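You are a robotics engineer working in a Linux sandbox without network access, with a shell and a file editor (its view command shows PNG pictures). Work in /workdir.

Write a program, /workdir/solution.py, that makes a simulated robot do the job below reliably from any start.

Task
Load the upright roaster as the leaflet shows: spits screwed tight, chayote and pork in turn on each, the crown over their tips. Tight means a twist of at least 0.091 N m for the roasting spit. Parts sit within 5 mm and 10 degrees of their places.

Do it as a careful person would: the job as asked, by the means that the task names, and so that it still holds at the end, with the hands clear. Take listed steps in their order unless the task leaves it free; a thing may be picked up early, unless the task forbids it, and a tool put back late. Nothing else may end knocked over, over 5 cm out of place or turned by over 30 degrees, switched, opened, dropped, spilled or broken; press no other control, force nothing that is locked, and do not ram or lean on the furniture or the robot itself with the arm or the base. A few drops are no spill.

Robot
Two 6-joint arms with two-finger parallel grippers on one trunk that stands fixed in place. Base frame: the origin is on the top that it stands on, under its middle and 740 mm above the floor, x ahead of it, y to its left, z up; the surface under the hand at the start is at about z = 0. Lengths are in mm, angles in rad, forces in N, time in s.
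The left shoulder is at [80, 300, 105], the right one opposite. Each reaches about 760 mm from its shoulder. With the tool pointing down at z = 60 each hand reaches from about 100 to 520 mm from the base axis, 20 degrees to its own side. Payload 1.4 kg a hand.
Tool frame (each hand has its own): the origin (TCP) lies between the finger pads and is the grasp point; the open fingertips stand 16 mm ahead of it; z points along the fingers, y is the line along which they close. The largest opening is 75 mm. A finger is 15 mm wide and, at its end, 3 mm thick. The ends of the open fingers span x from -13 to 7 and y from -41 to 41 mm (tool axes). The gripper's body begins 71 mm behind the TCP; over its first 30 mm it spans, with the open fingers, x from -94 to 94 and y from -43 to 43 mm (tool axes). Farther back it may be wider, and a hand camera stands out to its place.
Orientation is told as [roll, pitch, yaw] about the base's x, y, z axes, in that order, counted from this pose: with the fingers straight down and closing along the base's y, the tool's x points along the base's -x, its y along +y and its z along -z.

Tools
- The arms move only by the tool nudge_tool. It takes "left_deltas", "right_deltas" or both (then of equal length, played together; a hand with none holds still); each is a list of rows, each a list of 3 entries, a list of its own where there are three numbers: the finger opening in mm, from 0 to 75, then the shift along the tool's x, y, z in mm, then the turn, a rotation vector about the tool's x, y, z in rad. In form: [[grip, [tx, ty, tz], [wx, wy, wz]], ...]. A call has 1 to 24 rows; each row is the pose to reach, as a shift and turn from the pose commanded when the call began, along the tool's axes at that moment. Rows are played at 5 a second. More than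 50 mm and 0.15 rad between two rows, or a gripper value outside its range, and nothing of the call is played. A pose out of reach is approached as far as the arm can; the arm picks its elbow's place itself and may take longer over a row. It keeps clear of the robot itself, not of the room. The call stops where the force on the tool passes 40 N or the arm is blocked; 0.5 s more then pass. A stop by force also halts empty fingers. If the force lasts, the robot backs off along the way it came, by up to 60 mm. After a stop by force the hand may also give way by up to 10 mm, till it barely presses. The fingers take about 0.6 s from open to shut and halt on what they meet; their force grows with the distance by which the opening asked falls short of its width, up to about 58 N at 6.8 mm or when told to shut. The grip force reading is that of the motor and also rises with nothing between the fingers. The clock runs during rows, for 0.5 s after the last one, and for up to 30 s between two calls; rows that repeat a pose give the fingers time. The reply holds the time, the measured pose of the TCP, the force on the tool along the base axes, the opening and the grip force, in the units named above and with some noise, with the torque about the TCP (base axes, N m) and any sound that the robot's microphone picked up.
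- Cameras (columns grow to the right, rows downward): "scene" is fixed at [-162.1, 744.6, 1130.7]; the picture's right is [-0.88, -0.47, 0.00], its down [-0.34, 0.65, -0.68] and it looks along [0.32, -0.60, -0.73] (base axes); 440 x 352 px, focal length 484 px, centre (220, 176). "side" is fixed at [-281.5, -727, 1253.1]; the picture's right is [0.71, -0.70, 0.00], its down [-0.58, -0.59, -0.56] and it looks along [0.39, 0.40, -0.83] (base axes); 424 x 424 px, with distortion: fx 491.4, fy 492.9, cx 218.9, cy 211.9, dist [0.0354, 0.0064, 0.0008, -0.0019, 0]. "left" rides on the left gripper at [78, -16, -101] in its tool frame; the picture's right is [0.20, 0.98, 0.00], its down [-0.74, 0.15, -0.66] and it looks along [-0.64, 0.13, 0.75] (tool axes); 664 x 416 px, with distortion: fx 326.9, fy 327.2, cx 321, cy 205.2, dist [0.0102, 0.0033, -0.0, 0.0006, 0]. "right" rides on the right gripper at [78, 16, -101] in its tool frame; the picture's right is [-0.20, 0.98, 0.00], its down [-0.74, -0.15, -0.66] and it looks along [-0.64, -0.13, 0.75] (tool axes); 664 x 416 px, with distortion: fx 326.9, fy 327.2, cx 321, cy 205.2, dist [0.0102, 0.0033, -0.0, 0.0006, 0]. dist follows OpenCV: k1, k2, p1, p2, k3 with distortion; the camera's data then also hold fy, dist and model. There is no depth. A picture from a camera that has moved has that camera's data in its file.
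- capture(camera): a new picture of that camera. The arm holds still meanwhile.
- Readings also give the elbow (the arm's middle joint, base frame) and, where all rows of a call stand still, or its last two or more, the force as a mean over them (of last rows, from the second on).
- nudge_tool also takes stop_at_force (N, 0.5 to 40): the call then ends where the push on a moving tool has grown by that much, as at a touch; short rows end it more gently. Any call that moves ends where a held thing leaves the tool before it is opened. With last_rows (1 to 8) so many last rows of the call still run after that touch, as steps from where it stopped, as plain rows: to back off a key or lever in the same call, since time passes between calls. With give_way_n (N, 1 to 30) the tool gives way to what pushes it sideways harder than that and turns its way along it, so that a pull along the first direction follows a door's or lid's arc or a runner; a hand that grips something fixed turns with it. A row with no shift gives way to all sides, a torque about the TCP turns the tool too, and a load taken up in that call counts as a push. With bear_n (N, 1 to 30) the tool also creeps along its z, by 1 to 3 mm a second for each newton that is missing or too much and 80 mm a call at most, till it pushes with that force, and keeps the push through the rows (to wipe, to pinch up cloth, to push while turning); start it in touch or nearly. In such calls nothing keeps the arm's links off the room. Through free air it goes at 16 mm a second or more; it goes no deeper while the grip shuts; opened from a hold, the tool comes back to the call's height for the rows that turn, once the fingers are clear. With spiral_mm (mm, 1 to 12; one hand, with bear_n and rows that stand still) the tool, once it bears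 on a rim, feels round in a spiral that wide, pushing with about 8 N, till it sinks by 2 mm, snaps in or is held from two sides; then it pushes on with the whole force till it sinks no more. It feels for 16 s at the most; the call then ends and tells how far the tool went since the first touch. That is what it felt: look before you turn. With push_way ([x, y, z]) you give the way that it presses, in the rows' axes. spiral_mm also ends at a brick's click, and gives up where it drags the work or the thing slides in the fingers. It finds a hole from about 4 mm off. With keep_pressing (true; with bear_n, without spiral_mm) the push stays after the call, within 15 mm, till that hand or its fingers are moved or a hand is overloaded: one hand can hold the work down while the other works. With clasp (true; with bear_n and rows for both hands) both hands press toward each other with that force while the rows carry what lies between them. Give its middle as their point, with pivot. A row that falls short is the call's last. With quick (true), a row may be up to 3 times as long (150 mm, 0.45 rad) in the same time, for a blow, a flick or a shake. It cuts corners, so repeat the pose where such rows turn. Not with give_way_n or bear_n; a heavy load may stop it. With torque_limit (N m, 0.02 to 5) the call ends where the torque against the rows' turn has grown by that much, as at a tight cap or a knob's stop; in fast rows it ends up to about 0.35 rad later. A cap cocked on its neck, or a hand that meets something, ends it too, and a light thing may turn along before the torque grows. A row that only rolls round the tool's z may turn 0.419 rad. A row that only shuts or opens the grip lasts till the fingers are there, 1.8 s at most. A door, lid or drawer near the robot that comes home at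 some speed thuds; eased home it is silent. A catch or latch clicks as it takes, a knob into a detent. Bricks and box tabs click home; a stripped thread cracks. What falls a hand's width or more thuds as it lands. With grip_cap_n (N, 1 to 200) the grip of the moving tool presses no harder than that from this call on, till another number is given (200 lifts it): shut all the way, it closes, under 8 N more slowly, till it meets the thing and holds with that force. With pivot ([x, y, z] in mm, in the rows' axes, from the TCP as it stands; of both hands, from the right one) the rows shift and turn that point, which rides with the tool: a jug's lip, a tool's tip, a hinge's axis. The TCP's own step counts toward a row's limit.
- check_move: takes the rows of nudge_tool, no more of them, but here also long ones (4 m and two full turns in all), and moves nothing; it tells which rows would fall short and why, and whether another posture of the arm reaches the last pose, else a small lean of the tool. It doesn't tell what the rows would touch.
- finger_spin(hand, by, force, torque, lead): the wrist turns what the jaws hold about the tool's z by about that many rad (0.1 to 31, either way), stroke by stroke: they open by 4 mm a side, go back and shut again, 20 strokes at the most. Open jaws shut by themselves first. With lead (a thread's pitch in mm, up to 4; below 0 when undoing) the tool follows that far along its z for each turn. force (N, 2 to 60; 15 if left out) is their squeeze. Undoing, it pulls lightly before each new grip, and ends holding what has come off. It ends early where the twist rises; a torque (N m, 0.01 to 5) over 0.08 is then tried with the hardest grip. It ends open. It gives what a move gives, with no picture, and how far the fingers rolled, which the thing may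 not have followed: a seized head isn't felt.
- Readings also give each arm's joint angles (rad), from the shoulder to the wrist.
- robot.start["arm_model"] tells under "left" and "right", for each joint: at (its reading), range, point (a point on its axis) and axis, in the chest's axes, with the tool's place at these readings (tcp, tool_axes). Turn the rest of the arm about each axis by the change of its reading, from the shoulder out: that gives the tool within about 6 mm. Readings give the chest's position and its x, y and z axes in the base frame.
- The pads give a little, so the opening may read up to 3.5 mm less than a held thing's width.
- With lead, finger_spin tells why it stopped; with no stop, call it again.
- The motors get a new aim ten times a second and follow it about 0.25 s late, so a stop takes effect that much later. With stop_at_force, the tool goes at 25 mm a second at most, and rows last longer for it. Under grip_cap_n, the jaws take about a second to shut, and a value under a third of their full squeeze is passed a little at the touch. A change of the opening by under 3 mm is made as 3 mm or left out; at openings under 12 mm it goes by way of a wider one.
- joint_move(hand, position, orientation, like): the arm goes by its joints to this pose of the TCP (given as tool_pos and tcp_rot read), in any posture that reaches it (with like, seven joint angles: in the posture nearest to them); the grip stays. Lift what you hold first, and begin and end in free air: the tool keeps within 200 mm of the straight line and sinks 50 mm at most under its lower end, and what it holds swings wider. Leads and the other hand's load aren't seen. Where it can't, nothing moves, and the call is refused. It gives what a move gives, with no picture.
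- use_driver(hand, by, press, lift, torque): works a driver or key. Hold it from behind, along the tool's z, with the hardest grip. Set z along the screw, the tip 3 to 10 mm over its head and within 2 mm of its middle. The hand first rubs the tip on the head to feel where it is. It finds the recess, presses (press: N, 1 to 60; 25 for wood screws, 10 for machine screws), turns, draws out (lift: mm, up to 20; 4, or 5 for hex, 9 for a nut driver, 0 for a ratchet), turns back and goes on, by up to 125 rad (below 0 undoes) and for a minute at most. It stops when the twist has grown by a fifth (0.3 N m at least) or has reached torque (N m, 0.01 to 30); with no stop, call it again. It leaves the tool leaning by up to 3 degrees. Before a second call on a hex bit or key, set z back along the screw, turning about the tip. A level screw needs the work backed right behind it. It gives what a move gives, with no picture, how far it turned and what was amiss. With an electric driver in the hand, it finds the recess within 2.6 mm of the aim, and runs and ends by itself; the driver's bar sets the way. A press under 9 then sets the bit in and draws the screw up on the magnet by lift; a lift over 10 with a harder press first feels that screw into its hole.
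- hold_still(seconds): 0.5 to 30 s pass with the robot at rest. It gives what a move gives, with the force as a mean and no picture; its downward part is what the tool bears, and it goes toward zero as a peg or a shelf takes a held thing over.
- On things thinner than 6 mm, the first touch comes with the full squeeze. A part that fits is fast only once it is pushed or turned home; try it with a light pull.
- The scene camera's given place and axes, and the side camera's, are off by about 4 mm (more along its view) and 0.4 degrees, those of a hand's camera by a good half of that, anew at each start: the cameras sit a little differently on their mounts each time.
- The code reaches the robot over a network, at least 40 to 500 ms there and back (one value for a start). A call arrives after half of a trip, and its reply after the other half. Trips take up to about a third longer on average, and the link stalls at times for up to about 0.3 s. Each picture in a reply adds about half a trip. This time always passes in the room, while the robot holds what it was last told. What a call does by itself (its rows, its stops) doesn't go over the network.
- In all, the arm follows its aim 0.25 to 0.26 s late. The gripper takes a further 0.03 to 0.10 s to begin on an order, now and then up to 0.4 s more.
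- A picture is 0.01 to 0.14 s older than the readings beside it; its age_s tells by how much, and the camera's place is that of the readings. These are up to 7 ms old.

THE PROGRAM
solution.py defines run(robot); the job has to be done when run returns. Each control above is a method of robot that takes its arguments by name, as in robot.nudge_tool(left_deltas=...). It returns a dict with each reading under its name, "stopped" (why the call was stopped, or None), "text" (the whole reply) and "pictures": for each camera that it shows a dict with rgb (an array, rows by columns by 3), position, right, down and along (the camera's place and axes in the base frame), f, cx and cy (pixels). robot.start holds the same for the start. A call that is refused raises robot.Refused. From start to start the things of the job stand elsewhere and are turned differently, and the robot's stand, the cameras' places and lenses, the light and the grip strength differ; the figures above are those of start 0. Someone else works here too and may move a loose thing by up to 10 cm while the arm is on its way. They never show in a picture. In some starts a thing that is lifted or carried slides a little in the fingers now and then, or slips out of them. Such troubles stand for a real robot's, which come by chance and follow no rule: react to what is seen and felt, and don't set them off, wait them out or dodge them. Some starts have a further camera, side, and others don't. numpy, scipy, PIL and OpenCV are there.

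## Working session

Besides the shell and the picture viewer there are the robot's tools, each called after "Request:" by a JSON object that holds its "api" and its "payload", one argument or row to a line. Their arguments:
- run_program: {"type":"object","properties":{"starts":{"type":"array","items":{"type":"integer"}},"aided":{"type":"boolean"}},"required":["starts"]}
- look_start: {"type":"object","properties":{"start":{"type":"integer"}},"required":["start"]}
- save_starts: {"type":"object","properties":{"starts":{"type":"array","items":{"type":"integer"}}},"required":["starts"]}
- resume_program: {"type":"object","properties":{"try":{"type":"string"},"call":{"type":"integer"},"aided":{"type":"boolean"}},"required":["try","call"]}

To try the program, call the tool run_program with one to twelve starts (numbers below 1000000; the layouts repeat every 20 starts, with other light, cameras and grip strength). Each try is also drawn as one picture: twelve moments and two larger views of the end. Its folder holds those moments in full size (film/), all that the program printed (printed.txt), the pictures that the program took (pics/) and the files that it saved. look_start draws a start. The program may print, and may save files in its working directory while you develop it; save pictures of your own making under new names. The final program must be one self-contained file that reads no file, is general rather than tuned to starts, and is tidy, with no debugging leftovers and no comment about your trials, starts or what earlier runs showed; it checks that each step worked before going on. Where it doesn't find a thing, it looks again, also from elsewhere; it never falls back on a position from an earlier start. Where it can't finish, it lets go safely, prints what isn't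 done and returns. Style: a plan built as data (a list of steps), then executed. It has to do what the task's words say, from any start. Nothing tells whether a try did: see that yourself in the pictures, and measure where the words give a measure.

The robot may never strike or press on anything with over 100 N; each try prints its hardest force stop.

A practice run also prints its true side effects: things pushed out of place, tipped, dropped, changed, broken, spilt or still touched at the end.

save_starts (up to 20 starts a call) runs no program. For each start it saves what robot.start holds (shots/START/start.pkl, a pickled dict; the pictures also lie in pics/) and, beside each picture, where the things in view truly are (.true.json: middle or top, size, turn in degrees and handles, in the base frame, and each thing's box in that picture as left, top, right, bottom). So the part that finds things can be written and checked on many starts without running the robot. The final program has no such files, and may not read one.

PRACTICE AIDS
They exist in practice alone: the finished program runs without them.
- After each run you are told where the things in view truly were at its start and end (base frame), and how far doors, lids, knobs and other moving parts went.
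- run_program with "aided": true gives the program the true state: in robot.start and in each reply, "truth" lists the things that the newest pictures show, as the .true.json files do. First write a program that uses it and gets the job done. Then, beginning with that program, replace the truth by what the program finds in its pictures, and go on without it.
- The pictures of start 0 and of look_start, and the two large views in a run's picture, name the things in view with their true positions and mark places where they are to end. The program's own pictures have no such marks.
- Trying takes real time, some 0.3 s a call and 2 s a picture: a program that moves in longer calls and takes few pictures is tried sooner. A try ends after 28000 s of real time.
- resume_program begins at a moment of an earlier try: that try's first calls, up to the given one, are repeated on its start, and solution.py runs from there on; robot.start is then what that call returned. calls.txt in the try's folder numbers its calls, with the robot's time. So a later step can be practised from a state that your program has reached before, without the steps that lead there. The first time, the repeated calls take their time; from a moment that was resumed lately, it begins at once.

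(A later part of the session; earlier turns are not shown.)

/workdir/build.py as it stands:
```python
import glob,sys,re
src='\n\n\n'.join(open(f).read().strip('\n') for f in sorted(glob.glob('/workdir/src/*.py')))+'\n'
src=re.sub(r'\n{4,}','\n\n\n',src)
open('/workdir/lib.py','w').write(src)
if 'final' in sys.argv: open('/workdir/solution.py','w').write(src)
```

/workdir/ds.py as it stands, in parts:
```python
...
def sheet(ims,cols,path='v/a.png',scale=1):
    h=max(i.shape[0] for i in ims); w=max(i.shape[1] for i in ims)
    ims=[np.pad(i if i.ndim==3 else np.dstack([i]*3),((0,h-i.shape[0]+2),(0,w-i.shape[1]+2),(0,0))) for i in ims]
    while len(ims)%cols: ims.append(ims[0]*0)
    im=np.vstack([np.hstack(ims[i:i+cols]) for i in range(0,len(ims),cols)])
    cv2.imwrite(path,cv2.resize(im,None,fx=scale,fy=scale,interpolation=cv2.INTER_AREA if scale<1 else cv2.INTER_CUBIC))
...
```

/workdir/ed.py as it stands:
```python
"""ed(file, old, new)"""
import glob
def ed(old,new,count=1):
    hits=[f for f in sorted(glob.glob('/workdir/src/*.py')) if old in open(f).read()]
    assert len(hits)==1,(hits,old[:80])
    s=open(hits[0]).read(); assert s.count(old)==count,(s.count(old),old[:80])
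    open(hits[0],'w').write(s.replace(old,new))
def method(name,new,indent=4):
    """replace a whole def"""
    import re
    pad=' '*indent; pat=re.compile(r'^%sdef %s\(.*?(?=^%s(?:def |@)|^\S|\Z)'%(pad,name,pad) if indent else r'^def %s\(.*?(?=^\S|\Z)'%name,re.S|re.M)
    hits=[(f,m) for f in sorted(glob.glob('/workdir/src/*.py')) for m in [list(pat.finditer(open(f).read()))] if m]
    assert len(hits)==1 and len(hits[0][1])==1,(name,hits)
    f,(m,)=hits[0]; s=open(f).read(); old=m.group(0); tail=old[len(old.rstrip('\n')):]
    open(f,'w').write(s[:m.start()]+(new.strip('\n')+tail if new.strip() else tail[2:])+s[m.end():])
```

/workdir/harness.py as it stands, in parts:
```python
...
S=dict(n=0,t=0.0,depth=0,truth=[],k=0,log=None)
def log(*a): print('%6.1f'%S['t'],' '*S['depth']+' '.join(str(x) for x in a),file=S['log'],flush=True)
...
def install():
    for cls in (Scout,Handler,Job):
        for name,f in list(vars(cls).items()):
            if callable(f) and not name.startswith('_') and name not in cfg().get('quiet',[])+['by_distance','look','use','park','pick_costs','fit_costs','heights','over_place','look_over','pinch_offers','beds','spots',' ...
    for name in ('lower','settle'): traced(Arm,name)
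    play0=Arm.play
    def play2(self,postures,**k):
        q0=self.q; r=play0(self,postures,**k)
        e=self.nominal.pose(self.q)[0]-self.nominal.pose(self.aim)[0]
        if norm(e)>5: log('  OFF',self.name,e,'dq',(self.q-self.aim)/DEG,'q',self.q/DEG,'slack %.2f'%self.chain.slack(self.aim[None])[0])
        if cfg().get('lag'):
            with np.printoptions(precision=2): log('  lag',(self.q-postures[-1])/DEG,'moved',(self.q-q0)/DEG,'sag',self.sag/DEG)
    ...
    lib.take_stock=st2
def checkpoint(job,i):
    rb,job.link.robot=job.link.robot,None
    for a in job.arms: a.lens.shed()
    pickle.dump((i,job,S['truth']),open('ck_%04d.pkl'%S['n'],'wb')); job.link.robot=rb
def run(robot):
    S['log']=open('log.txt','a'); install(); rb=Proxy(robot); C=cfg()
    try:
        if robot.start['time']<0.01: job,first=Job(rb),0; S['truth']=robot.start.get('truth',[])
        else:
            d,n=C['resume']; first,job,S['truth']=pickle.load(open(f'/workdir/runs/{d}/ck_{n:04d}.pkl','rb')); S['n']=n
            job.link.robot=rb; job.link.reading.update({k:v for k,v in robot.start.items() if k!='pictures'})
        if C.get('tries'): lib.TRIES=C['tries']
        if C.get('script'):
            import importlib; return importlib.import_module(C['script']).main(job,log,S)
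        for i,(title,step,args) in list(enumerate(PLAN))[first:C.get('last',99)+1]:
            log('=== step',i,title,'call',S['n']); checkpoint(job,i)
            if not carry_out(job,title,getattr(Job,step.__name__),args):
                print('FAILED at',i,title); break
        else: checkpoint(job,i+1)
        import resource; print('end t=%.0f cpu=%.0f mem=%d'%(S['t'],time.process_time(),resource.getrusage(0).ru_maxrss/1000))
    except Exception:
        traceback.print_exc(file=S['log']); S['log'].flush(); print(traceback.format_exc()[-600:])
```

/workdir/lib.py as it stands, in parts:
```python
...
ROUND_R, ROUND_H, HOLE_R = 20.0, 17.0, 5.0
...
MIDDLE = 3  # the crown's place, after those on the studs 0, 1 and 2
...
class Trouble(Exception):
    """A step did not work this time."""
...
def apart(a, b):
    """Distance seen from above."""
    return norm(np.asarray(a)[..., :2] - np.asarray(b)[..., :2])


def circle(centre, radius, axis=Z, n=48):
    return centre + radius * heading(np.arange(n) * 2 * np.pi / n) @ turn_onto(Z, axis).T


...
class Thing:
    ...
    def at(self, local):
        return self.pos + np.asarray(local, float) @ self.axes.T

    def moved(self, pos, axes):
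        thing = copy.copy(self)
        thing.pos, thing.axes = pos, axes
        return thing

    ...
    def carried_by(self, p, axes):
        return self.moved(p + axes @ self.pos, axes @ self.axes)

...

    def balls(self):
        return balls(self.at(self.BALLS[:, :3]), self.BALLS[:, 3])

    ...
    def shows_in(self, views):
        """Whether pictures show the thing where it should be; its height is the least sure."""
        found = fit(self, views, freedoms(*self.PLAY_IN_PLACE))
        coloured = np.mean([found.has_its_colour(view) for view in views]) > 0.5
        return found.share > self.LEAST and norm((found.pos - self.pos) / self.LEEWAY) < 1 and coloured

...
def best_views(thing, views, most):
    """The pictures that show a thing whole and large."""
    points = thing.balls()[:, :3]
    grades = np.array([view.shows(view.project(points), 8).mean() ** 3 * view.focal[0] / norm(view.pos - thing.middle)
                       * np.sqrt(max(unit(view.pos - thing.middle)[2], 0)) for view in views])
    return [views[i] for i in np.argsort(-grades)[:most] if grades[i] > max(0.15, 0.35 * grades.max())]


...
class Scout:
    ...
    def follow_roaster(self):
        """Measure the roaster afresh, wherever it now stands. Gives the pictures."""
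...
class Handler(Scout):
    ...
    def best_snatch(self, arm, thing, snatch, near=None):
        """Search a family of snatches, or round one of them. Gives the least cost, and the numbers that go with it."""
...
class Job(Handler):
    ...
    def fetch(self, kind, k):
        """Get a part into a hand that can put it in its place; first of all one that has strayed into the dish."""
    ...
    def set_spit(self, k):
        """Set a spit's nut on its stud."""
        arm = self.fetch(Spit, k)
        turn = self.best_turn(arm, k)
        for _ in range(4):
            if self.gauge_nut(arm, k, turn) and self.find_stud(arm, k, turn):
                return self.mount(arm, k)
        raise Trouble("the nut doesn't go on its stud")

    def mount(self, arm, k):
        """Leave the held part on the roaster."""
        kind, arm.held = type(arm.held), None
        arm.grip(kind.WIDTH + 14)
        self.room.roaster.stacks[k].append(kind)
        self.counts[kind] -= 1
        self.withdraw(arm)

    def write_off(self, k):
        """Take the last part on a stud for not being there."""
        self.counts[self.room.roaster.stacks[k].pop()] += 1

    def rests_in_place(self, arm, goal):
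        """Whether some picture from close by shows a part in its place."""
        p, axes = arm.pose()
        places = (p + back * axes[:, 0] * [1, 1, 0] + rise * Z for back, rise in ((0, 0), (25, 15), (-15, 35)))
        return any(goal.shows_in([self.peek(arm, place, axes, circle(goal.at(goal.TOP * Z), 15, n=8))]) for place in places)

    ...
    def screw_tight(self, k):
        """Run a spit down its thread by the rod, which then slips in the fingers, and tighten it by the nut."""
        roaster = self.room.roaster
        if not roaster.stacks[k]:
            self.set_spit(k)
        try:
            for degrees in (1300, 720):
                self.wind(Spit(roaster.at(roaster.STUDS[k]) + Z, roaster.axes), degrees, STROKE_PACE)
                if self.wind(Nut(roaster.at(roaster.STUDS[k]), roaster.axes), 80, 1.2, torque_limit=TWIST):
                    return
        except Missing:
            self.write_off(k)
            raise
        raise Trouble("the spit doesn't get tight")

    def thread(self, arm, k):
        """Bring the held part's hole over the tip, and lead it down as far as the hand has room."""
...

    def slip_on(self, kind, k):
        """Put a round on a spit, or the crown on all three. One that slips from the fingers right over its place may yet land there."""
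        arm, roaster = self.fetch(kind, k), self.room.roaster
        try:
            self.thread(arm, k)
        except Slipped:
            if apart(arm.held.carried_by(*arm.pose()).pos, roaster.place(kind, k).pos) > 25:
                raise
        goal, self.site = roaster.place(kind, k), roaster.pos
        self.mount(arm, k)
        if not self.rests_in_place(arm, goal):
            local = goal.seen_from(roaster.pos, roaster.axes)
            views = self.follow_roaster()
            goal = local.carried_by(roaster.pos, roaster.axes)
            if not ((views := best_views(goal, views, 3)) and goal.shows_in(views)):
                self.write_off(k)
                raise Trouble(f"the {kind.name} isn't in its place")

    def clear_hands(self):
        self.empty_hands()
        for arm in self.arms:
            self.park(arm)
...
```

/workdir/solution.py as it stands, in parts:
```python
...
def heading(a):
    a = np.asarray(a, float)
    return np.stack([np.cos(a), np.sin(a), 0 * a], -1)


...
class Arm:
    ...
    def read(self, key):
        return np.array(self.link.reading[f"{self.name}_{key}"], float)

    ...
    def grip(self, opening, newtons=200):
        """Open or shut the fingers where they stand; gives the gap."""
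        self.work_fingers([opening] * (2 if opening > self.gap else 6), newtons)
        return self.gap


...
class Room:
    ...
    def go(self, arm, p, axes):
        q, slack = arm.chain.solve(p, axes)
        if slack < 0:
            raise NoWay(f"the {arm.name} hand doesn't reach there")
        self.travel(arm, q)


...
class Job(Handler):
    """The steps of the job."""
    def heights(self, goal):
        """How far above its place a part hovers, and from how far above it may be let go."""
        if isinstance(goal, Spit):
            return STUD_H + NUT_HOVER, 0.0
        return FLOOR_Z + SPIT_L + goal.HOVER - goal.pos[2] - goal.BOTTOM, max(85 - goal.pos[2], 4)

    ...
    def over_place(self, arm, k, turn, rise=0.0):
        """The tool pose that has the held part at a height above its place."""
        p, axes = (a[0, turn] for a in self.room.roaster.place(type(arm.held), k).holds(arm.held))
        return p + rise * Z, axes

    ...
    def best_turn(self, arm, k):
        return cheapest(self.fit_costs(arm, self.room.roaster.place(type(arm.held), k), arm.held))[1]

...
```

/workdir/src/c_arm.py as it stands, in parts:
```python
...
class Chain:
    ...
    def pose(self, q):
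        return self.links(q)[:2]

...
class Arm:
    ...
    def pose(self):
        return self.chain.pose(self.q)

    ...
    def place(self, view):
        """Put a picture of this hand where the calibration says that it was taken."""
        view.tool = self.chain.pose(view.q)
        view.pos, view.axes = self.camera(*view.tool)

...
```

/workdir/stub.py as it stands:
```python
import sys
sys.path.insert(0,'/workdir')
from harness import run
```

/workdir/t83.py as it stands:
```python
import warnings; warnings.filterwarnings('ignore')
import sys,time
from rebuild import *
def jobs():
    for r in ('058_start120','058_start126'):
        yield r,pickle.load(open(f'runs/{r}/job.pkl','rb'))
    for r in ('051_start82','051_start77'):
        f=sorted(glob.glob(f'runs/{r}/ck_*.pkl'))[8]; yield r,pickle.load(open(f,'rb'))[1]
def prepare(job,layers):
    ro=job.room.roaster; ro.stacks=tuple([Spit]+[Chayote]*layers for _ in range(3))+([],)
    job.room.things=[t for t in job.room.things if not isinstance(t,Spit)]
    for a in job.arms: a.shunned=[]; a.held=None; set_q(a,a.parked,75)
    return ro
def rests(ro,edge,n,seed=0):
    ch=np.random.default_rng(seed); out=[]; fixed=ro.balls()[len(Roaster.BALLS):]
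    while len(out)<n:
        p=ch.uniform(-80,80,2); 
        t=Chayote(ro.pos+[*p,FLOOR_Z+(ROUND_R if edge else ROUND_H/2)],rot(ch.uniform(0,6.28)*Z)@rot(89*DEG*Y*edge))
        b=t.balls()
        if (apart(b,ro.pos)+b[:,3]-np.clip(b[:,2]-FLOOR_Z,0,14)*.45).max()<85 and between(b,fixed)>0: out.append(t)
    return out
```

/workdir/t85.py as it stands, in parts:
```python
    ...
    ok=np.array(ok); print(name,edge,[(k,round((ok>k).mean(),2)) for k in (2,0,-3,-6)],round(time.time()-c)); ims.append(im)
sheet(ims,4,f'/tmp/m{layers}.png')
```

```bash
cd /workdir; python3 - <<'E'
from ed import ed,method
method('slip_on','''
    def slip_on(self, kind, k):
        """Put a round on a spit, or the crown on all three. One that slips from the fingers right over its place may yet land there."""
        roaster = self.room.roaster
        if roaster.stacks[k][-1:] != [kind]:
            arm = self.fetch(kind, k)
            try:
                self.thread(arm, k)
            except Slipped:
                if apart(arm.held.carried_by(*arm.pose()).pos, roaster.place(kind, k).pos) > 25:
                    raise
            self.site = roaster.pos
            self.mount(arm, k)
            if self.rests_in_place(arm, roaster.last(k)):
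                return
        views = self.follow_roaster()
        views = best_views(roaster.last(k), views, 3)
        if not (views and roaster.last(k).shows_in(views)):
            self.write_off(k)
            raise Trouble(f"the {kind.name} isn't in its place")
''')
ed('''    def balls(self):
        local = [self.BALLS]''','''    def last(self, k):
        """The topmost round on a stud or, in the middle, the crown."""
        part = self.place(self.stacks[k][-1], k)
        return part if k == MIDDLE else part.moved(part.pos - ROUND_H * Z, part.axes)

    def balls(self):
        local = [self.BALLS]''')
ed('''        """Set a spit's nut on its stud."""
''','''        """Set a spit's nut on its stud, unless one is there."""
        if self.room.roaster.stacks[k]:
            return
''')
ed('''        if not roaster.stacks[k]:
            self.set_spit(k)
''','''        self.set_spit(k)
''')
ed('''                return self.mount(arm, k)
''','''                self.mount(arm, k)
                return
''')
E
python3 build.py
cat > t86.py <<'E'
from t83 import *
from ds import sheet
layers=int(sys.argv[1]); ims=[]
for edge in (0,1):
  for name,job in list(jobs())[1:3]:
    ro=prepare(job,layers); im=np.full((400,400,3),255,np.uint8); px=lambda p:(int(200-2*(p[1]-ro.pos[1])),int(200-2*(p[0]-ro.pos[0])))
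    cv2.circle(im,(200,200),196,(0,0,0)); [cv2.circle(im,px(s),40,(0,0,0)) for s in ro.at(ro.STUDS)]; ok=[]; c=time.time()
    for t in rests(ro,edge,20):
        cost,x,a,s=min([(*job.best_snatch(a,t,s),a,s) for s in t.SNATCHES for a in job.arms],key=cost_of); ok.append(cost)
        col=(0,160,0) if cost<7 else (0,160,255) if cost<10 else (0,0,255)
        cv2.circle(im,px(t.pos),3,col,-1); cv2.putText(im,'%.0f'%cost+('f' if s.slant else ''),px(t.pos),0,.4,col)
    ok=np.array(ok); print(name,edge,[(k,float(round((ok<k).mean(),2))) for k in (5,7,10,13,19)],round(time.time()-c)); ims.append(im)
sheet(ims,4,f'/tmp/m{layers}.png')
E
(python3 t86.py 1 > /tmp/o1 2>&1 & python3 t86.py 3 > /tmp/o3 2>&1; wait); cat /tmp/o1 /tmp/o3; python3 -c "
import cv2,numpy as np; cv2.imwrite('/tmp/m.png',np.vstack([cv2.imread('/tmp/m1.png'),cv2.imread('/tmp/m3.png')]))"
```

```text
058_start126 0 [(5, 0.25), (7, 0.65), (10, 0.8), (13, 1.0), (19, 1.0)] 46
051_start82 0 [(5, 0.35), (7, 0.5), (10, 0.7), (13, 0.85), (19, 1.0)] 41
058_start126 1 [(5, 0.9), (7, 1.0), (10, 1.0), (13, 1.0), (19, 1.0)] 124
051_start82 1 [(5, 0.85), (7, 1.0), (10, 1.0), (13, 1.0), (19, 1.0)] 114
058_start126 0 [(5, 0.0), (7, 0.55), (10, 0.7), (13, 0.9), (19, 1.0)] 53
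051_start82 0 [(5, 0.0), (7, 0.35), (10, 0.5), (13, 0.75), (19, 1.0)] 51
058_start126 1 [(5, 0.55), (7, 0.8), (10, 1.0), (13, 1.0), (19, 1.0)] 141
051_start82 1 [(5, 0.6), (7, 0.75), (10, 0.9), (13, 1.0), (19, 1.0)] 128
```

View /tmp/m.png

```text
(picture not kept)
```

```bash
cd /workdir; python3 - <<'E'
s=open('harness.py').read()
s=s.replace("'move_on','allows']","'move_on','allows','snatch_costs','empty_hands']")
s=s.replace('''def checkpoint(job,i):''','''def install_drops(every):
    th0=Job.thread; done=set()
    def th2(self,arm,k):
        ro=self.room.roaster; key=(k,len(ro.stacks[k]))
        if key in done or isinstance(arm.held,Crown) or (key[0]+key[1])%every: return th0(self,arm,k)
        done.add(key); ch=np.random.default_rng([int(abs(ro.pos[0])),int(abs(ro.pos[1])),*key])
        turn=self.best_turn(arm,k); hover,_=self.heights(ro.place(type(arm.held),k)); p,axes=self.over_place(arm,k,turn,hover+6); stud=ro.at(ro.STUDS[k])
        for _ in range(20):
            d=ch.uniform(10,40)*heading(ch.uniform(0,6.28))
            if apart(stud+d,ro.pos)>70: continue
            try: self.room.go(arm,p+d,axes)
            except NoWay: continue
            log('DROP at',(stud+d-ro.pos)[:2]); arm.held=None; arm.grip(54); self.site=ro.pos; raise Trouble('dropped on purpose')
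        return th0(self,arm,k)
    Job.thread=th2
    rec0=Job.recover
    def rec2(self):
        rec0(self); checkpoint(self,S['step'])
    Job.recover=rec2
def checkpoint(job,i):''')
s=s.replace("        if C.get('tries'):","        if C.get('drop'): install_drops(C['drop'])\n        if C.get('tries'):")
s=s.replace("log('=== step',i,title,'call',S['n']);","log('=== step',i,title,'call',S['n']); S['step']=i;")
open('harness.py','w').write(s)
E
echo '{"stock":1,"drop":1,"tries":5}' > cfg.json; python3 build.py; cp stub.py solution.py; python3 -c "import harness"; cmp final_v2.py final_v1.py | head -1
```

```text
final_v2.py final_v1.py differ: byte 34089, line 760
```

Request:
{"api": "run_program", "payload": {
  "starts": [120,122,124,126,127,129,131,133],
  "aided": true
}}

```text
start 120: the program ran to its end; ended at 3923 s after 2475 calls; force stops 0; side effects: none; picture: runs/060_start120/film.png
truly, at the start (base frame, mm): roaster foot middle [337.0, -151.0, 11.0], turned -86.0 degrees; chayote round middle [229.0, 289.0, 16.0], turned 97.0 degrees; pork round middle [230.0, -384.0, 19.0], turned -176.0 degrees; chayote round middle [292.0, 259.0, 19.0], turned -178.0 degrees; pork round middle [348.0, -377.0, 19.0], turned -114.0 degrees; chayote round middle [185.0, 215.0, 15.0], turned 36.0 degrees; pork round middle [296.0, -528.0, 19.0], turned 178.0 degrees; chayote round middle [289.0, 1.0, 19.0], turned -79.0 degrees; pork round middle [324.0, -440.0, 19.0], turned -90.0 degrees; chayote round middle [214.0, -7.0, 16.0], turned -135.0 degrees; pork round middle [174.0, -543.0, 9.0], turned 22.0 degrees; chayote round middle [150.0, 80.0, 9.0], turned 163.0 degrees; pork round middle [355.0, -530.0, 19.0], turned 178.0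 degrees; roaster crown middle [474.0, -480.0, 25.0], turned -126.0 degrees; roasting spit middle [357.0, 283.0, 14.0], turned -21.0 degrees; roasting spit middle [495.0, 244.0, 19.0], turned 88.0 degrees
truly, at the end (base frame, mm): roaster foot middle [338.0, -151.0, 11.0], turned -87.0 degrees; chayote round middle [309.0, -108.0, 73.0], turned 33.0 degrees; pork round middle [230.0, -384.0, 19.0], turned -176.0 degrees; chayote round middle [390.0, -149.0, 73.0], turned 69.0 degrees; pork round middle [121.0, -266.0, 9.0], turned 176.0 degrees; chayote round middle [314.0, -199.0, 73.0], turned 41.0 degrees; pork round middle [313.0, -198.0, 56.0], turned -89.0 degrees; chayote round middle [314.0, -198.0, 39.0], turned 146.0 degrees; pork round middle [311.0, -109.0, 56.0], turned -94.0 degrees; chayote round middle [391.0, -148.0, 39.0], turned -6.0 degrees; pork round middle [389.0, -148.0, 56.0], turned -35.0 degrees; chayote round middle [311.0, -107.0, 39.0], turned -141.0 degrees; pork round middle [386.0, -92.0, 28.0], turned 134.0 degrees; roaster crown middle [475.0, -480.0, 25.0], turned -126.0 degrees; roasting spit middle [390.0, -148.0, 64.0], turned -86.0 degrees; roasting spit middle [315.0, -198.0, 64.0], turned -36.0 degrees
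put a chayote round on spit 1 (layer 1): dropped on purpose
put a chayote round on spit 2 (layer 1): dropped on purpose
put a chayote round on spit 2 (layer 1): the fingers didn't shut on the chayote round
put a chayote round on spit 2 (layer 1): the right hand lost its hold
put a chayote round on spit 3 (layer 1): dropped on purpose
put a chayote round on spit 3 (layer 1): the hand met something on its way to the chayote round
put a chayote round on spit 3 (layer 1): the hand met something on its way to the chayote round
put a pork round on spit 1 (layer 2): dropped on purpose
put a pork round on spit 2 (layer 2): dropped on purpose
put a pork round on spit 3 (layer 2): dropped on purpose
put a chayote round on spit 1 (layer 3): dropped on purpose
put a chayote round on spit 2 (layer 3): the fingers met something above the chayote round
put a chayote round on spit 2 (layer 3): dropped on purpose
put a chayote round on spit 2 (layer 3): the right hand lost its hold
put a chayote round on spit 3 (layer 3): dropped on purpose
put a pork round on spit 1 (layer 4): dropped on purpose
put a pork round on spit 1 (layer 4): the right hand lost its hold
put a pork round on spit 1 (layer 4): the fingers didn't shut on the pork round
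put a pork round on spit 1 (layer 4): the fingers didn't shut on the pork round
put a pork round on spit 1 (layer 4): the fingers didn't shut on the pork round
FAILED at 16 put a pork round on spit 1 (layer 4)
end t=3922 cpu=399 mem=346

start 122: the program ran to its end; ended at 4040 s after 2708 calls; force stops 0; side effects: none; picture: runs/060_start122/film.png
truly, at the start (base frame, mm): roaster foot middle [387.0, 46.0, 11.0], turned -176.0 degrees; chayote round middle [238.0, 475.0, 19.0], turned -25.0 degrees; pork round middle [199.0, -327.0, 19.0], turned 166.0 degrees; chayote round middle [253.0, 351.0, 19.0], turned 149.0 degrees; pork round middle [324.0, -160.0, 19.0], turned -90.0 degrees; chayote round middle [165.0, 412.0, 9.0], turned 106.0 degrees; pork round middle [158.0, -207.0, 9.0], turned -154.0 degrees; chayote round middle [258.0, 273.0, 19.0], turned 103.0 degrees; pork round middle [393.0, -180.0, 19.0], turned -105.0 degrees; chayote round middle [180.0, 194.0, 9.0], turned 2.0 degrees; pork round middle [291.0, -361.0, 19.0], turned -172.0 degrees; chayote round middle [188.0, 258.0, 15.0], turned 63.0 degrees; pork round middle [355.0, -312.0, 19.0], turned 37.0 degrees; roaster crown middle [509.0, -249.0, 25.0], turned -135.0 degrees; roasting spit middle [340.0, 481.0, 15.0], turned 128.0 degrees; roasting spit middle [371.0, 336.0, 20.0], turned 81.0 degrees
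truly, at the end (base frame, mm): roaster foot middle [387.0, 46.0, 11.0], turned -175.0 degrees; chayote round middle [392.0, -5.0, 39.0], turned -147.0 degrees; pork round middle [199.0, -327.0, 19.0], turned 166.0 degrees; chayote round middle [338.0, 67.0, 39.0], turned 168.0 degrees; pork round middle [395.0, 55.0, 17.0], turned 118.0 degrees; chayote round middle [391.0, -4.0, 73.0], turned -101.0 degrees; pork round middle [431.0, 76.0, 56.0], turned 93.0 degrees; chayote round middle [429.0, 75.0, 39.0], turned -40.0 degrees; pork round middle [340.0, 69.0, 56.0], turned -122.0 degrees; chayote round middle [338.0, 67.0, 73.0], turned 112.0 degrees; pork round middle [291.0, -361.0, 19.0], turned -172.0 degrees; chayote round middle [429.0, 77.0, 73.0], turned 102.0 degrees; pork round middle [393.0, -6.0, 56.0], turned 176.0 degrees; roaster crown middle [509.0, -249.0, 25.0], turned -135.0 degrees; roasting spit middle [391.0, -6.0, 64.0], turned 17.0 degrees; roasting spit middle [339.0, 68.0, 64.0], turned -168.0 degrees
put a chayote round on spit 1 (layer 1): dropped on purpose
put a chayote round on spit 1 (layer 1): the right hand lost its hold
put a chayote round on spit 2 (layer 1): dropped on purpose
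put a chayote round on spit 2 (layer 1): the hand met something on its way to the chayote round
put a chayote round on spit 2 (layer 1): the hand met something on its way to the chayote round
put a chayote round on spit 2 (layer 1): the hand met something on its way to the chayote round
put a chayote round on spit 3 (layer 1): dropped on purpose
put a pork round on spit 1 (layer 2): dropped on purpose
put a pork round on spit 1 (layer 2): the pork round is not where it was
put a pork round on spit 2 (layer 2): dropped on purpose
put a pork round on spit 3 (layer 2): dropped on purpose
put a chayote round on spit 1 (layer 3): dropped on purpose
put a chayote round on spit 2 (layer 3): dropped on purpose
put a chayote round on spit 3 (layer 3): dropped on purpose
put a pork round on spit 1 (layer 4): dropped on purpose
put a pork round on spit 1 (layer 4): the hand met something on its way to the pork round
put a pork round on spit 1 (layer 4): the hand met something on its way to the pork round
put a pork round on spit 1 (layer 4): the hand met something on its way to the pork round
put a pork round on spit 1 (layer 4): the hand met something on its way to the pork round
FAILED at 16 put a pork round on spit 1 (layer 4)
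end t=4039 cpu=441 mem=306

start 124: the program ran to its end; ended at 3100 s after 2112 calls; force stops 0; side effects: none; picture: runs/060_start124/film.png
truly, at the start (base frame, mm): roaster foot middle [344.0, 55.0, 11.0], turned -90.0 degrees; chayote round middle [244.0, 430.0, 19.0], turned -90.0 degrees; pork round middle [262.0, -122.0, 19.0], turned -23.0 degrees; chayote round middle [307.0, 433.0, 19.0], turned 28.0 degrees; pork round middle [324.0, -160.0, 19.0], turned -90.0 degrees; chayote round middle [167.0, 191.0, 9.0], turned -58.0 degrees; pork round middle [189.0, -156.0, 15.0], turned -58.0 degrees; chayote round middle [148.0, 299.0, 9.0], turned -25.0 degrees; pork round middle [324.0, -240.0, 19.0], turned -90.0 degrees; chayote round middle [176.0, 460.0, 9.0], turned -155.0 degrees; pork round middle [184.0, -256.0, 14.0], turned -8.0 degrees; chayote round middle [256.0, 235.0, 19.0], turned -130.0 degrees; pork round middle [390.0, -333.0, 19.0], turned -123.0 degrees; roaster crown middle [422.0, -167.0, 25.0], turned -96.0 degrees; roasting spit middle [533.0, 296.0, 17.0], turned -1.0 degrees; roasting spit middle [400.0, 367.0, 20.0], turned 2.0 degrees
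truly, at the end (base frame, mm): roaster foot middle [343.0, 56.0, 11.0], turned -90.0 degrees; chayote round middle [397.0, 55.0, 56.0], turned -43.0 degrees; pork round middle [518.0, -1.0, 20.0], turned -94.0 degrees; chayote round middle [397.0, 56.0, 39.0], turned 30.0 degrees; pork round middle [317.0, 10.0, 56.0], turned -7.0 degrees; chayote round middle [397.0, 56.0, 90.0], turned -41.0 degrees; pork round middle [397.0, 56.0, 73.0], turned 29.0 degrees; chayote round middle [321.0, 63.0, 17.0], turned -103.0 degrees; pork round middle [324.0, -240.0, 19.0], turned -90.0 degrees; chayote round middle [317.0, 12.0, 39.0], turned -71.0 degrees; pork round middle [184.0, -256.0, 14.0], turned -8.0 degrees; chayote round middle [318.0, 102.0, 39.0], turned 147.0 degrees; pork round middle [318.0, 102.0, 56.0], turned 0.0 degrees; roaster crown middle [422.0, -167.0, 25.0], turned -96.0 degrees; roasting spit middle [317.0, 11.0, 64.0], turned -173.0 degrees; roasting spit middle [395.0, 56.0, 64.0], turned 150.0 degrees
put a chayote round on spit 1 (layer 1): dropped on purpose
put a chayote round on spit 2 (layer 1): dropped on purpose
put a chayote round on spit 3 (layer 1): dropped on purpose
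put a chayote round on spit 3 (layer 1): the hand met something on its way to the chayote round
put a chayote round on spit 3 (layer 1): the left hand lost its hold
put a pork round on spit 1 (layer 2): dropped on purpose
put a pork round on spit 2 (layer 2): dropped on purpose
put a pork round on spit 3 (layer 2): dropped on purpose
put a chayote round on spit 1 (layer 3): dropped on purpose
put a chayote round on spit 1 (layer 3): the left hand lost its hold
put a chayote round on spit 2 (layer 3): dropped on purpose
put a chayote round on spit 2 (layer 3): the hand met something on its way to the chayote round
put a chayote round on spit 2 (layer 3): the right hand lost its hold
put a chayote round on spit 2 (layer 3): the hand met something on its way to the chayote round
put a chayote round on spit 2 (layer 3): the hand met something on its way to the chayote round
FAILED at 14 put a chayote round on spit 2 (layer 3)
end t=3099 cpu=352 mem=302

start 126: the program ran to its end; ended at 3285 s after 2585 calls; force stops 0; side effects: none; picture: runs/060_start126/film.png
truly, at the start (base frame, mm): roaster foot middle [338.0, -52.0, 11.0], turned -97.0 degrees; chayote round middle [200.0, 290.0, 19.0], turned -126.0 degrees; pork round middle [215.0, -201.0, 19.0], turned 14.0 degrees; chayote round middle [294.0, 342.0, 19.0], turned -75.0 degrees; pork round middle [429.0, -414.0, 19.0], turned -152.0 degrees; chayote round middle [167.0, 367.0, 9.0], turned -176.0 degrees; pork round middle [169.0, -469.0, 9.0], turned 144.0 degrees; chayote round middle [258.0, 129.0, 19.0], turned -2.0 degrees; pork round middle [324.0, -340.0, 19.0], turned -90.0 degrees; chayote round middle [230.0, 215.0, 19.0], turned 83.0 degrees; pork round middle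 [168.0, -369.0, 9.0], turned 74.0 degrees; chayote round middle [161.0, 153.0, 9.0], turned -42.0 degrees; pork round middle [324.0, -420.0, 19.0], turned -90.0 degrees; roaster crown middle [460.0, -287.0, 25.0], turned -92.0 degrees; roasting spit middle [376.0, 231.0, 20.0], turned 90.0 degrees; roasting spit middle [417.0, 298.0, 20.0], turned 92.0 degrees
truly, at the end (base frame, mm): roaster foot middle [337.0, -53.0, 11.0], turned -97.0 degrees; chayote round middle [388.0, -58.0, 72.0], turned -127.0 degrees; pork round middle [389.0, -59.0, 89.0], turned -112.0 degrees; chayote round middle [316.0, -3.0, 39.0], turned -171.0 degrees; pork round middle [316.0, -5.0, 89.0], turned -16.0 degrees; chayote round middle [316.0, -4.0, 72.0], turned -113.0 degrees; pork round middle [305.0, -95.0, 55.0], turned 166.0 degrees; chayote round middle [389.0, -59.0, 39.0], turned -48.0 degrees; pork round middle [318.0, -3.0, 55.0], turned 31.0 degrees; chayote round middle [305.0, -95.0, 39.0], turned -8.0 degrees; pork round middle [306.0, -95.0, 89.0], turned -30.0 degrees; chayote round middle [306.0, -95.0, 72.0], turned -147.0 degrees; pork round middle [389.0, -59.0, 55.0], turned 2.0 degrees; roaster crown middle [349.0, -55.0, 113.0], turned -98.0 degrees; roasting spit middle [305.0, -94.0, 64.0], turned 35.0 degrees; roasting spit middle [317.0, -5.0, 64.0], turned -98.0 degrees
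put a chayote round on spit 1 (layer 1): dropped on purpose
put a chayote round on spit 2 (layer 1): the chayote round is not where it was
put a chayote round on spit 2 (layer 1): dropped on purpose
put a chayote round on spit 3 (layer 1): dropped on purpose
put a pork round on spit 1 (layer 2): dropped on purpose
put a pork round on spit 2 (layer 2): dropped on purpose
put a pork round on spit 3 (layer 2): dropped on purpose
put a pork round on spit 3 (layer 2): the fingers met something above the pork round
put a chayote round on spit 1 (layer 3): dropped on purpose
put a chayote round on spit 1 (layer 3): the fingers didn't shut on the chayote round
put a chayote round on spit 2 (layer 3): dropped on purpose
put a chayote round on spit 3 (layer 3): dropped on purpose
put a chayote round on spit 3 (layer 3): the hand met something on its way to the chayote round
put a pork round on spit 1 (layer 4): dropped on purpose
put a pork round on spit 2 (layer 4): dropped on purpose
put a pork round on spit 2 (layer 4): the right hand lost its hold
put a pork round on spit 3 (layer 4): dropped on purpose
end t=3285 cpu=390 mem=303

start 127: the program ran to its end; ended at 4314 s after 2711 calls; force stops 0; side effects: none; picture: runs/060_start127/film.png
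truly, at the start (base frame, mm): roaster foot middle [361.0, -103.0, 11.0], turned 94.0 degrees; chayote round middle [298.0, 275.0, 19.0], turned 117.0 degrees; pork round middle [176.0, -309.0, 9.0], turned 135.0 degrees; chayote round middle [155.0, 183.0, 9.0], turned -135.0 degrees; pork round middle [394.0, -496.0, 19.0], turned -81.0 degrees; chayote round middle [165.0, 65.0, 9.0], turned -6.0 degrees; pork round middle [186.0, -401.0, 15.0], turned -144.0 degrees; chayote round middle [237.0, 99.0, 19.0], turned 84.0 degrees; pork round middle [324.0, -390.0, 19.0], turned -90.0 degrees; chayote round middle [225.0, 198.0, 19.0], turned -162.0 degrees; pork round middle [224.0, -488.0, 19.0], turned -2.0 degrees; chayote round middle [310.0, 107.0, 19.0], turned 167.0 degrees; pork round middle [331.0, -500.0, 19.0], turned 11.0 degrees; roaster crown middle [492.0, -394.0, 25.0], turned -10.0 degrees; roasting spit middle [519.0, 246.0, 17.0], turned 3.0 degrees; roasting spit middle [475.0, 142.0, 20.0], turned 169.0 degrees
truly, at the end (base frame, mm): roaster foot middle [361.0, -105.0, 11.0], turned 94.0 degrees; chayote round middle [309.0, -108.0, 72.0], turned 97.0 degrees; pork round middle [391.0, -150.0, 89.0], turned 120.0 degrees; chayote round middle [391.0, -150.0, 72.0], turned -168.0 degrees; pork round middle [308.0, -108.0, 89.0], turned 168.0 degrees; chayote round middle [385.0, -59.0, 39.0], turned -119.0 degrees; pork round middle [390.0, -150.0, 55.0], turned -69.0 degrees; chayote round middle [308.0, -109.0, 39.0], turned -139.0 degrees; pork round middle [383.0, -58.0, 89.0], turned -65.0 degrees; chayote round middle [385.0, -59.0, 72.0], turned 160.0 degrees; pork round middle [310.0, -109.0, 55.0], turned 160.0 degrees;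 chayote round middle [390.0, -149.0, 39.0], turned 163.0 degrees; pork round middle [385.0, -57.0, 55.0], turned 90.0 degrees; roaster crown middle [349.0, -107.0, 113.0], turned 94.0 degrees; roasting spit middle [309.0, -109.0, 64.0], turned -26.0 degrees; roasting spit middle [390.0, -149.0, 64.0], turned 153.0 degrees
put a chayote round on spit 1 (layer 1): dropped on purpose
put a chayote round on spit 1 (layer 1): the right hand lost its hold
put a chayote round on spit 2 (layer 1): dropped on purpose
put a chayote round on spit 3 (layer 1): dropped on purpose
put a chayote round on spit 3 (layer 1): the right hand lost its hold
put a pork round on spit 1 (layer 2): dropped on purpose
put a pork round on spit 2 (layer 2): dropped on purpose
put a pork round on spit 3 (layer 2): dropped on purpose
put a pork round on spit 3 (layer 2): the pork round is not where it was
put a chayote round on spit 1 (layer 3): dropped on purpose
put a chayote round on spit 1 (layer 3): the hand met something on its way to the chayote round
put a chayote round on spit 2 (layer 3): dropped on purpose
put a chayote round on spit 3 (layer 3): dropped on purpose
put a pork round on spit 1 (layer 4): dropped on purpose
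put a pork round on spit 2 (layer 4): dropped on purpose
put a pork round on spit 3 (layer 4): dropped on purpose
put a pork round on spit 3 (layer 4): the hand met something on its way to the pork round
end t=4314 cpu=428 mem=398

start 129: the program ran to its end; ended at 3604 s after 2319 calls; force stops 0; side effects: none; picture: runs/060_start129/film.png
truly, at the start (base frame, mm): roaster foot middle [344.0, -145.0, 11.0], turned -90.0 degrees; chayote round middle [221.0, 44.0, 19.0], turned 17.0 degrees; pork round middle [208.0, -284.0, 16.0], turned -70.0 degrees; chayote round middle [313.0, -7.0, 16.0], turned 13.0 degrees; pork round middle [353.0, -372.0, 19.0], turned -177.0 degrees; chayote round middle [301.0, 275.0, 19.0], turned -94.0 degrees; pork round middle [299.0, -433.0, 19.0], turned -98.0 degrees; chayote round middle [285.0, 119.0, 19.0], turned -127.0 degrees; pork round middle [340.0, -515.0, 19.0], turned -115.0 degrees; chayote round middle [149.0, 168.0, 9.0], turned 78.0 degrees; pork round middle [258.0, -554.0, 19.0], turned -146.0 degrees; chayote round middle [215.0, 267.0, 19.0], turned -105.0 degrees; pork round middle [432.0, -545.0, 19.0], turned 158.0 degrees; roaster crown middle [452.0, -410.0, 25.0], turned -90.0 degrees; roasting spit middle [519.0, 173.0, 18.0], turned 16.0 degrees; roasting spit middle [360.0, 347.0, 10.0], turned 144.0 degrees
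truly, at the end (base frame, mm): roaster foot middle [348.0, -144.0, 11.0], turned -86.0 degrees; chayote round middle [320.0, -100.0, 39.0], turned -50.0 degrees; pork round middle [400.0, -142.0, 89.0], turned -114.0 degrees; chayote round middle [400.0, -142.0, 39.0], turned 146.0 degrees; pork round middle [319.0, -101.0, 89.0], turned 99.0 degrees; chayote round middle [318.0, -101.0, 72.0], turned 159.0 degrees; pork round middle [400.0, -141.0, 55.0], turned -106.0 degrees; chayote round middle [325.0, -191.0, 39.0], turned -168.0 degrees; pork round middle [319.0, -102.0, 55.0], turned 7.0 degrees; chayote round middle [401.0, -140.0, 72.0], turned -85.0 degrees; pork round middle [324.0, -189.0, 89.0], turned -4.0 degrees; chayote round middle [324.0, -190.0, 72.0], turned 160.0 degrees; pork round middle [326.0, -190.0, 55.0], turned -126.0 degrees; roaster crown middle [362.0, -144.0, 113.0], turned -86.0 degrees; roasting spit middle [325.0, -190.0, 64.0], turned 41.0 degrees; roasting spit middle [319.0, -100.0, 64.0], turned -49.0 degrees
put a chayote round on spit 1 (layer 1): dropped on purpose
put a chayote round on spit 2 (layer 1): dropped on purpose
put a chayote round on spit 3 (layer 1): dropped on purpose
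put a pork round on spit 1 (layer 2): dropped on purpose
put a pork round on spit 2 (layer 2): dropped on purpose
put a pork round on spit 3 (layer 2): dropped on purpose
put a chayote round on spit 1 (layer 3): dropped on purpose
put a chayote round on spit 2 (layer 3): dropped on purpose
put a chayote round on spit 3 (layer 3): dropped on purpose
put a pork round on spit 1 (layer 4): dropped on purpose
put a pork round on spit 2 (layer 4): dropped on purpose
put a pork round on spit 2 (layer 4): the right hand lost its hold
put a pork round on spit 3 (layer 4): dropped on purpose
end t=3604 cpu=350 mem=403

start 131: the program ran to its end; ended at 3557 s after 2560 calls; force stops 0; side effects: none; picture: runs/060_start131/film.png
truly, at the start (base frame, mm): roaster foot middle [344.0, -45.0, 11.0], turned -90.0 degrees; chayote round middle [165.0, 272.0, 9.0], turned 57.0 degrees; pork round middle [244.0, -203.0, 19.0], turned 176.0 degrees; chayote round middle [254.0, 337.0, 19.0], turned 175.0 degrees; pork round middle [327.0, -278.0, 19.0], turned -78.0 degrees; chayote round middle [233.0, 266.0, 19.0], turned -6.0 degrees; pork round middle [164.0, -231.0, 9.0], turned -33.0 degrees; chayote round middle [320.0, 262.0, 19.0], turned 12.0 degrees; pork round middle [346.0, -350.0, 19.0], turned 120.0 degrees; chayote round middle [178.0, 139.0, 9.0], turned -35.0 degrees; pork round middle [161.0, -323.0, 9.0], turned 45.0 degrees; chayote round middle [252.0, 136.0, 19.0], turned 104.0 degrees; pork round middle [421.0, -446.0, 19.0], turned -48.0 degrees; roaster crown middle [443.0, -285.0, 25.0], turned 92.0 degrees; roasting spit middle [514.0, 330.0, 14.0], turned 160.0 degrees; roasting spit middle [396.0, 273.0, 20.0], turned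 -165.0 degrees
truly, at the end (base frame, mm): roaster foot middle [342.0, -44.0, 11.0], turned -90.0 degrees; chayote round middle [315.0, -90.0, 72.0], turned 9.0 degrees; pork round middle [318.0, -89.0, 55.0], turned 2.0 degrees; chayote round middle [395.0, -46.0, 72.0], turned 6.0 degrees; pork round middle [317.0, 2.0, 55.0], turned 103.0 degrees; chayote round middle [315.0, 2.0, 72.0], turned 23.0 degrees; pork round middle [315.0, 0.0, 89.0], turned 33.0 degrees; chayote round middle [317.0, 2.0, 39.0], turned 67.0 degrees; pork round middle [396.0, -44.0, 55.0], turned 40.0 degrees; chayote round middle [395.0, -44.0, 39.0], turned 6.0 degrees; pork round middle [316.0, -90.0, 89.0], turned 173.0 degrees; chayote round middle [316.0, -90.0, 39.0], turned -24.0 degrees; pork round middle [395.0, -45.0, 89.0], turned 78.0 degrees; roaster crown middle [337.0, -56.0, 113.0], turned 151.0 degrees; roasting spit middle [316.0, 1.0, 64.0], turned -138.0 degrees; roasting spit middle [394.0, -44.0, 64.0], turned -119.0 degrees
put a chayote round on spit 1 (layer 1): dropped on purpose
put a chayote round on spit 2 (layer 1): dropped on purpose
put a chayote round on spit 3 (layer 1): dropped on purpose
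put a pork round on spit 1 (layer 2): dropped on purpose
put a pork round on spit 2 (layer 2): dropped on purpose
put a pork round on spit 3 (layer 2): dropped on purpose
put a pork round on spit 3 (layer 2): the fingers didn't shut on the pork round
put a chayote round on spit 1 (layer 3): the chayote round is not where it was
put a chayote round on spit 1 (layer 3): dropped on purpose
put a chayote round on spit 2 (layer 3): dropped on purpose
put a chayote round on spit 3 (layer 3): dropped on purpose
put a pork round on spit 1 (layer 4): dropped on purpose
put a pork round on spit 2 (layer 4): dropped on purpose
put a pork round on spit 3 (layer 4): dropped on purpose
end t=3557 cpu=390 mem=305

start 133: the program ran to its end; ended at 3416 s after 2622 calls; force stops 0; side effects: none; picture: runs/060_start133/film.png
truly, at the start (base frame, mm): roaster foot middle [392.0, 58.0, 11.0], turned 94.0 degrees; chayote round middle [314.0, 356.0, 19.0], turned -96.0 degrees; pork round middle [162.0, -262.0, 9.0], turned -103.0 degrees; chayote round middle [147.0, 213.0, 9.0], turned -156.0 degrees; pork round middle [324.0, -160.0, 19.0], turned -90.0 degrees; chayote round middle [148.0, 346.0, 9.0], turned 103.0 degrees; pork round middle [216.0, -359.0, 19.0], turned 133.0 degrees; chayote round middle [307.0, 478.0, 19.0], turned -138.0 degrees; pork round middle [324.0, -240.0, 19.0], turned -90.0 degrees; chayote round middle [241.0, 372.0, 19.0], turned -12.0 degrees; pork round middle [180.0, -84.0, 9.0], turned 146.0 degrees; chayote round middle [178.0, 455.0, 9.0], turned 5.0 degrees; pork round middle [324.0, -320.0, 19.0], turned -90.0 degrees; roaster crown middle [445.0, -275.0, 25.0], turned -114.0 degrees; roasting spit middle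 [392.0, 447.0, 20.0], turned 108.0 degrees; roasting spit middle [534.0, 476.0, 15.0], turned 11.0 degrees
truly, at the end (base frame, mm): roaster foot middle [392.0, 58.0, 11.0], turned 94.0 degrees; chayote round middle [422.0, 15.0, 39.0], turned -29.0 degrees; pork round middle [413.0, 105.0, 89.0], turned 173.0 degrees; chayote round middle [420.0, 15.0, 72.0], turned -63.0 degrees; pork round middle [416.0, 106.0, 55.0], turned 77.0 degrees; chayote round middle [415.0, 106.0, 72.0], turned 157.0 degrees; pork round middle [422.0, 14.0, 55.0], turned 109.0 degrees; chayote round middle [340.0, 55.0, 72.0], turned 14.0 degrees; pork round middle [339.0, 55.0, 55.0], turned -24.0 degrees; chayote round middle [340.0, 55.0, 39.0], turned 164.0 degrees; pork round middle [339.0, 56.0, 89.0], turned -126.0 degrees; chayote round middle [416.0, 105.0, 39.0], turned 109.0 degrees; pork round middle [420.0, 15.0, 89.0], turned 14.0 degrees; roaster crown middle [397.0, 70.0, 113.0], turned -25.0 degrees; roasting spit middle [421.0, 15.0, 64.0], turned -100.0 degrees; roasting spit middle [340.0, 54.0, 64.0], turned -144.0 degrees
screw spit 3 tight: no grip is within reach
put a chayote round on spit 1 (layer 1): dropped on purpose
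put a chayote round on spit 2 (layer 1): dropped on purpose
put a chayote round on spit 3 (layer 1): dropped on purpose
put a pork round on spit 1 (layer 2): dropped on purpose
put a pork round on spit 2 (layer 2): dropped on purpose
put a pork round on spit 3 (layer 2): dropped on purpose
put a chayote round on spit 1 (layer 3): dropped on purpose
put a chayote round on spit 2 (layer 3): dropped on purpose
put a chayote round on spit 3 (layer 3): dropped on purpose
put a pork round on spit 1 (layer 4): dropped on purpose
put a pork round on spit 2 (layer 4): dropped on purpose
put a pork round on spit 3 (layer 4): dropped on purpose
end t=3416 cpu=393 mem=347
```

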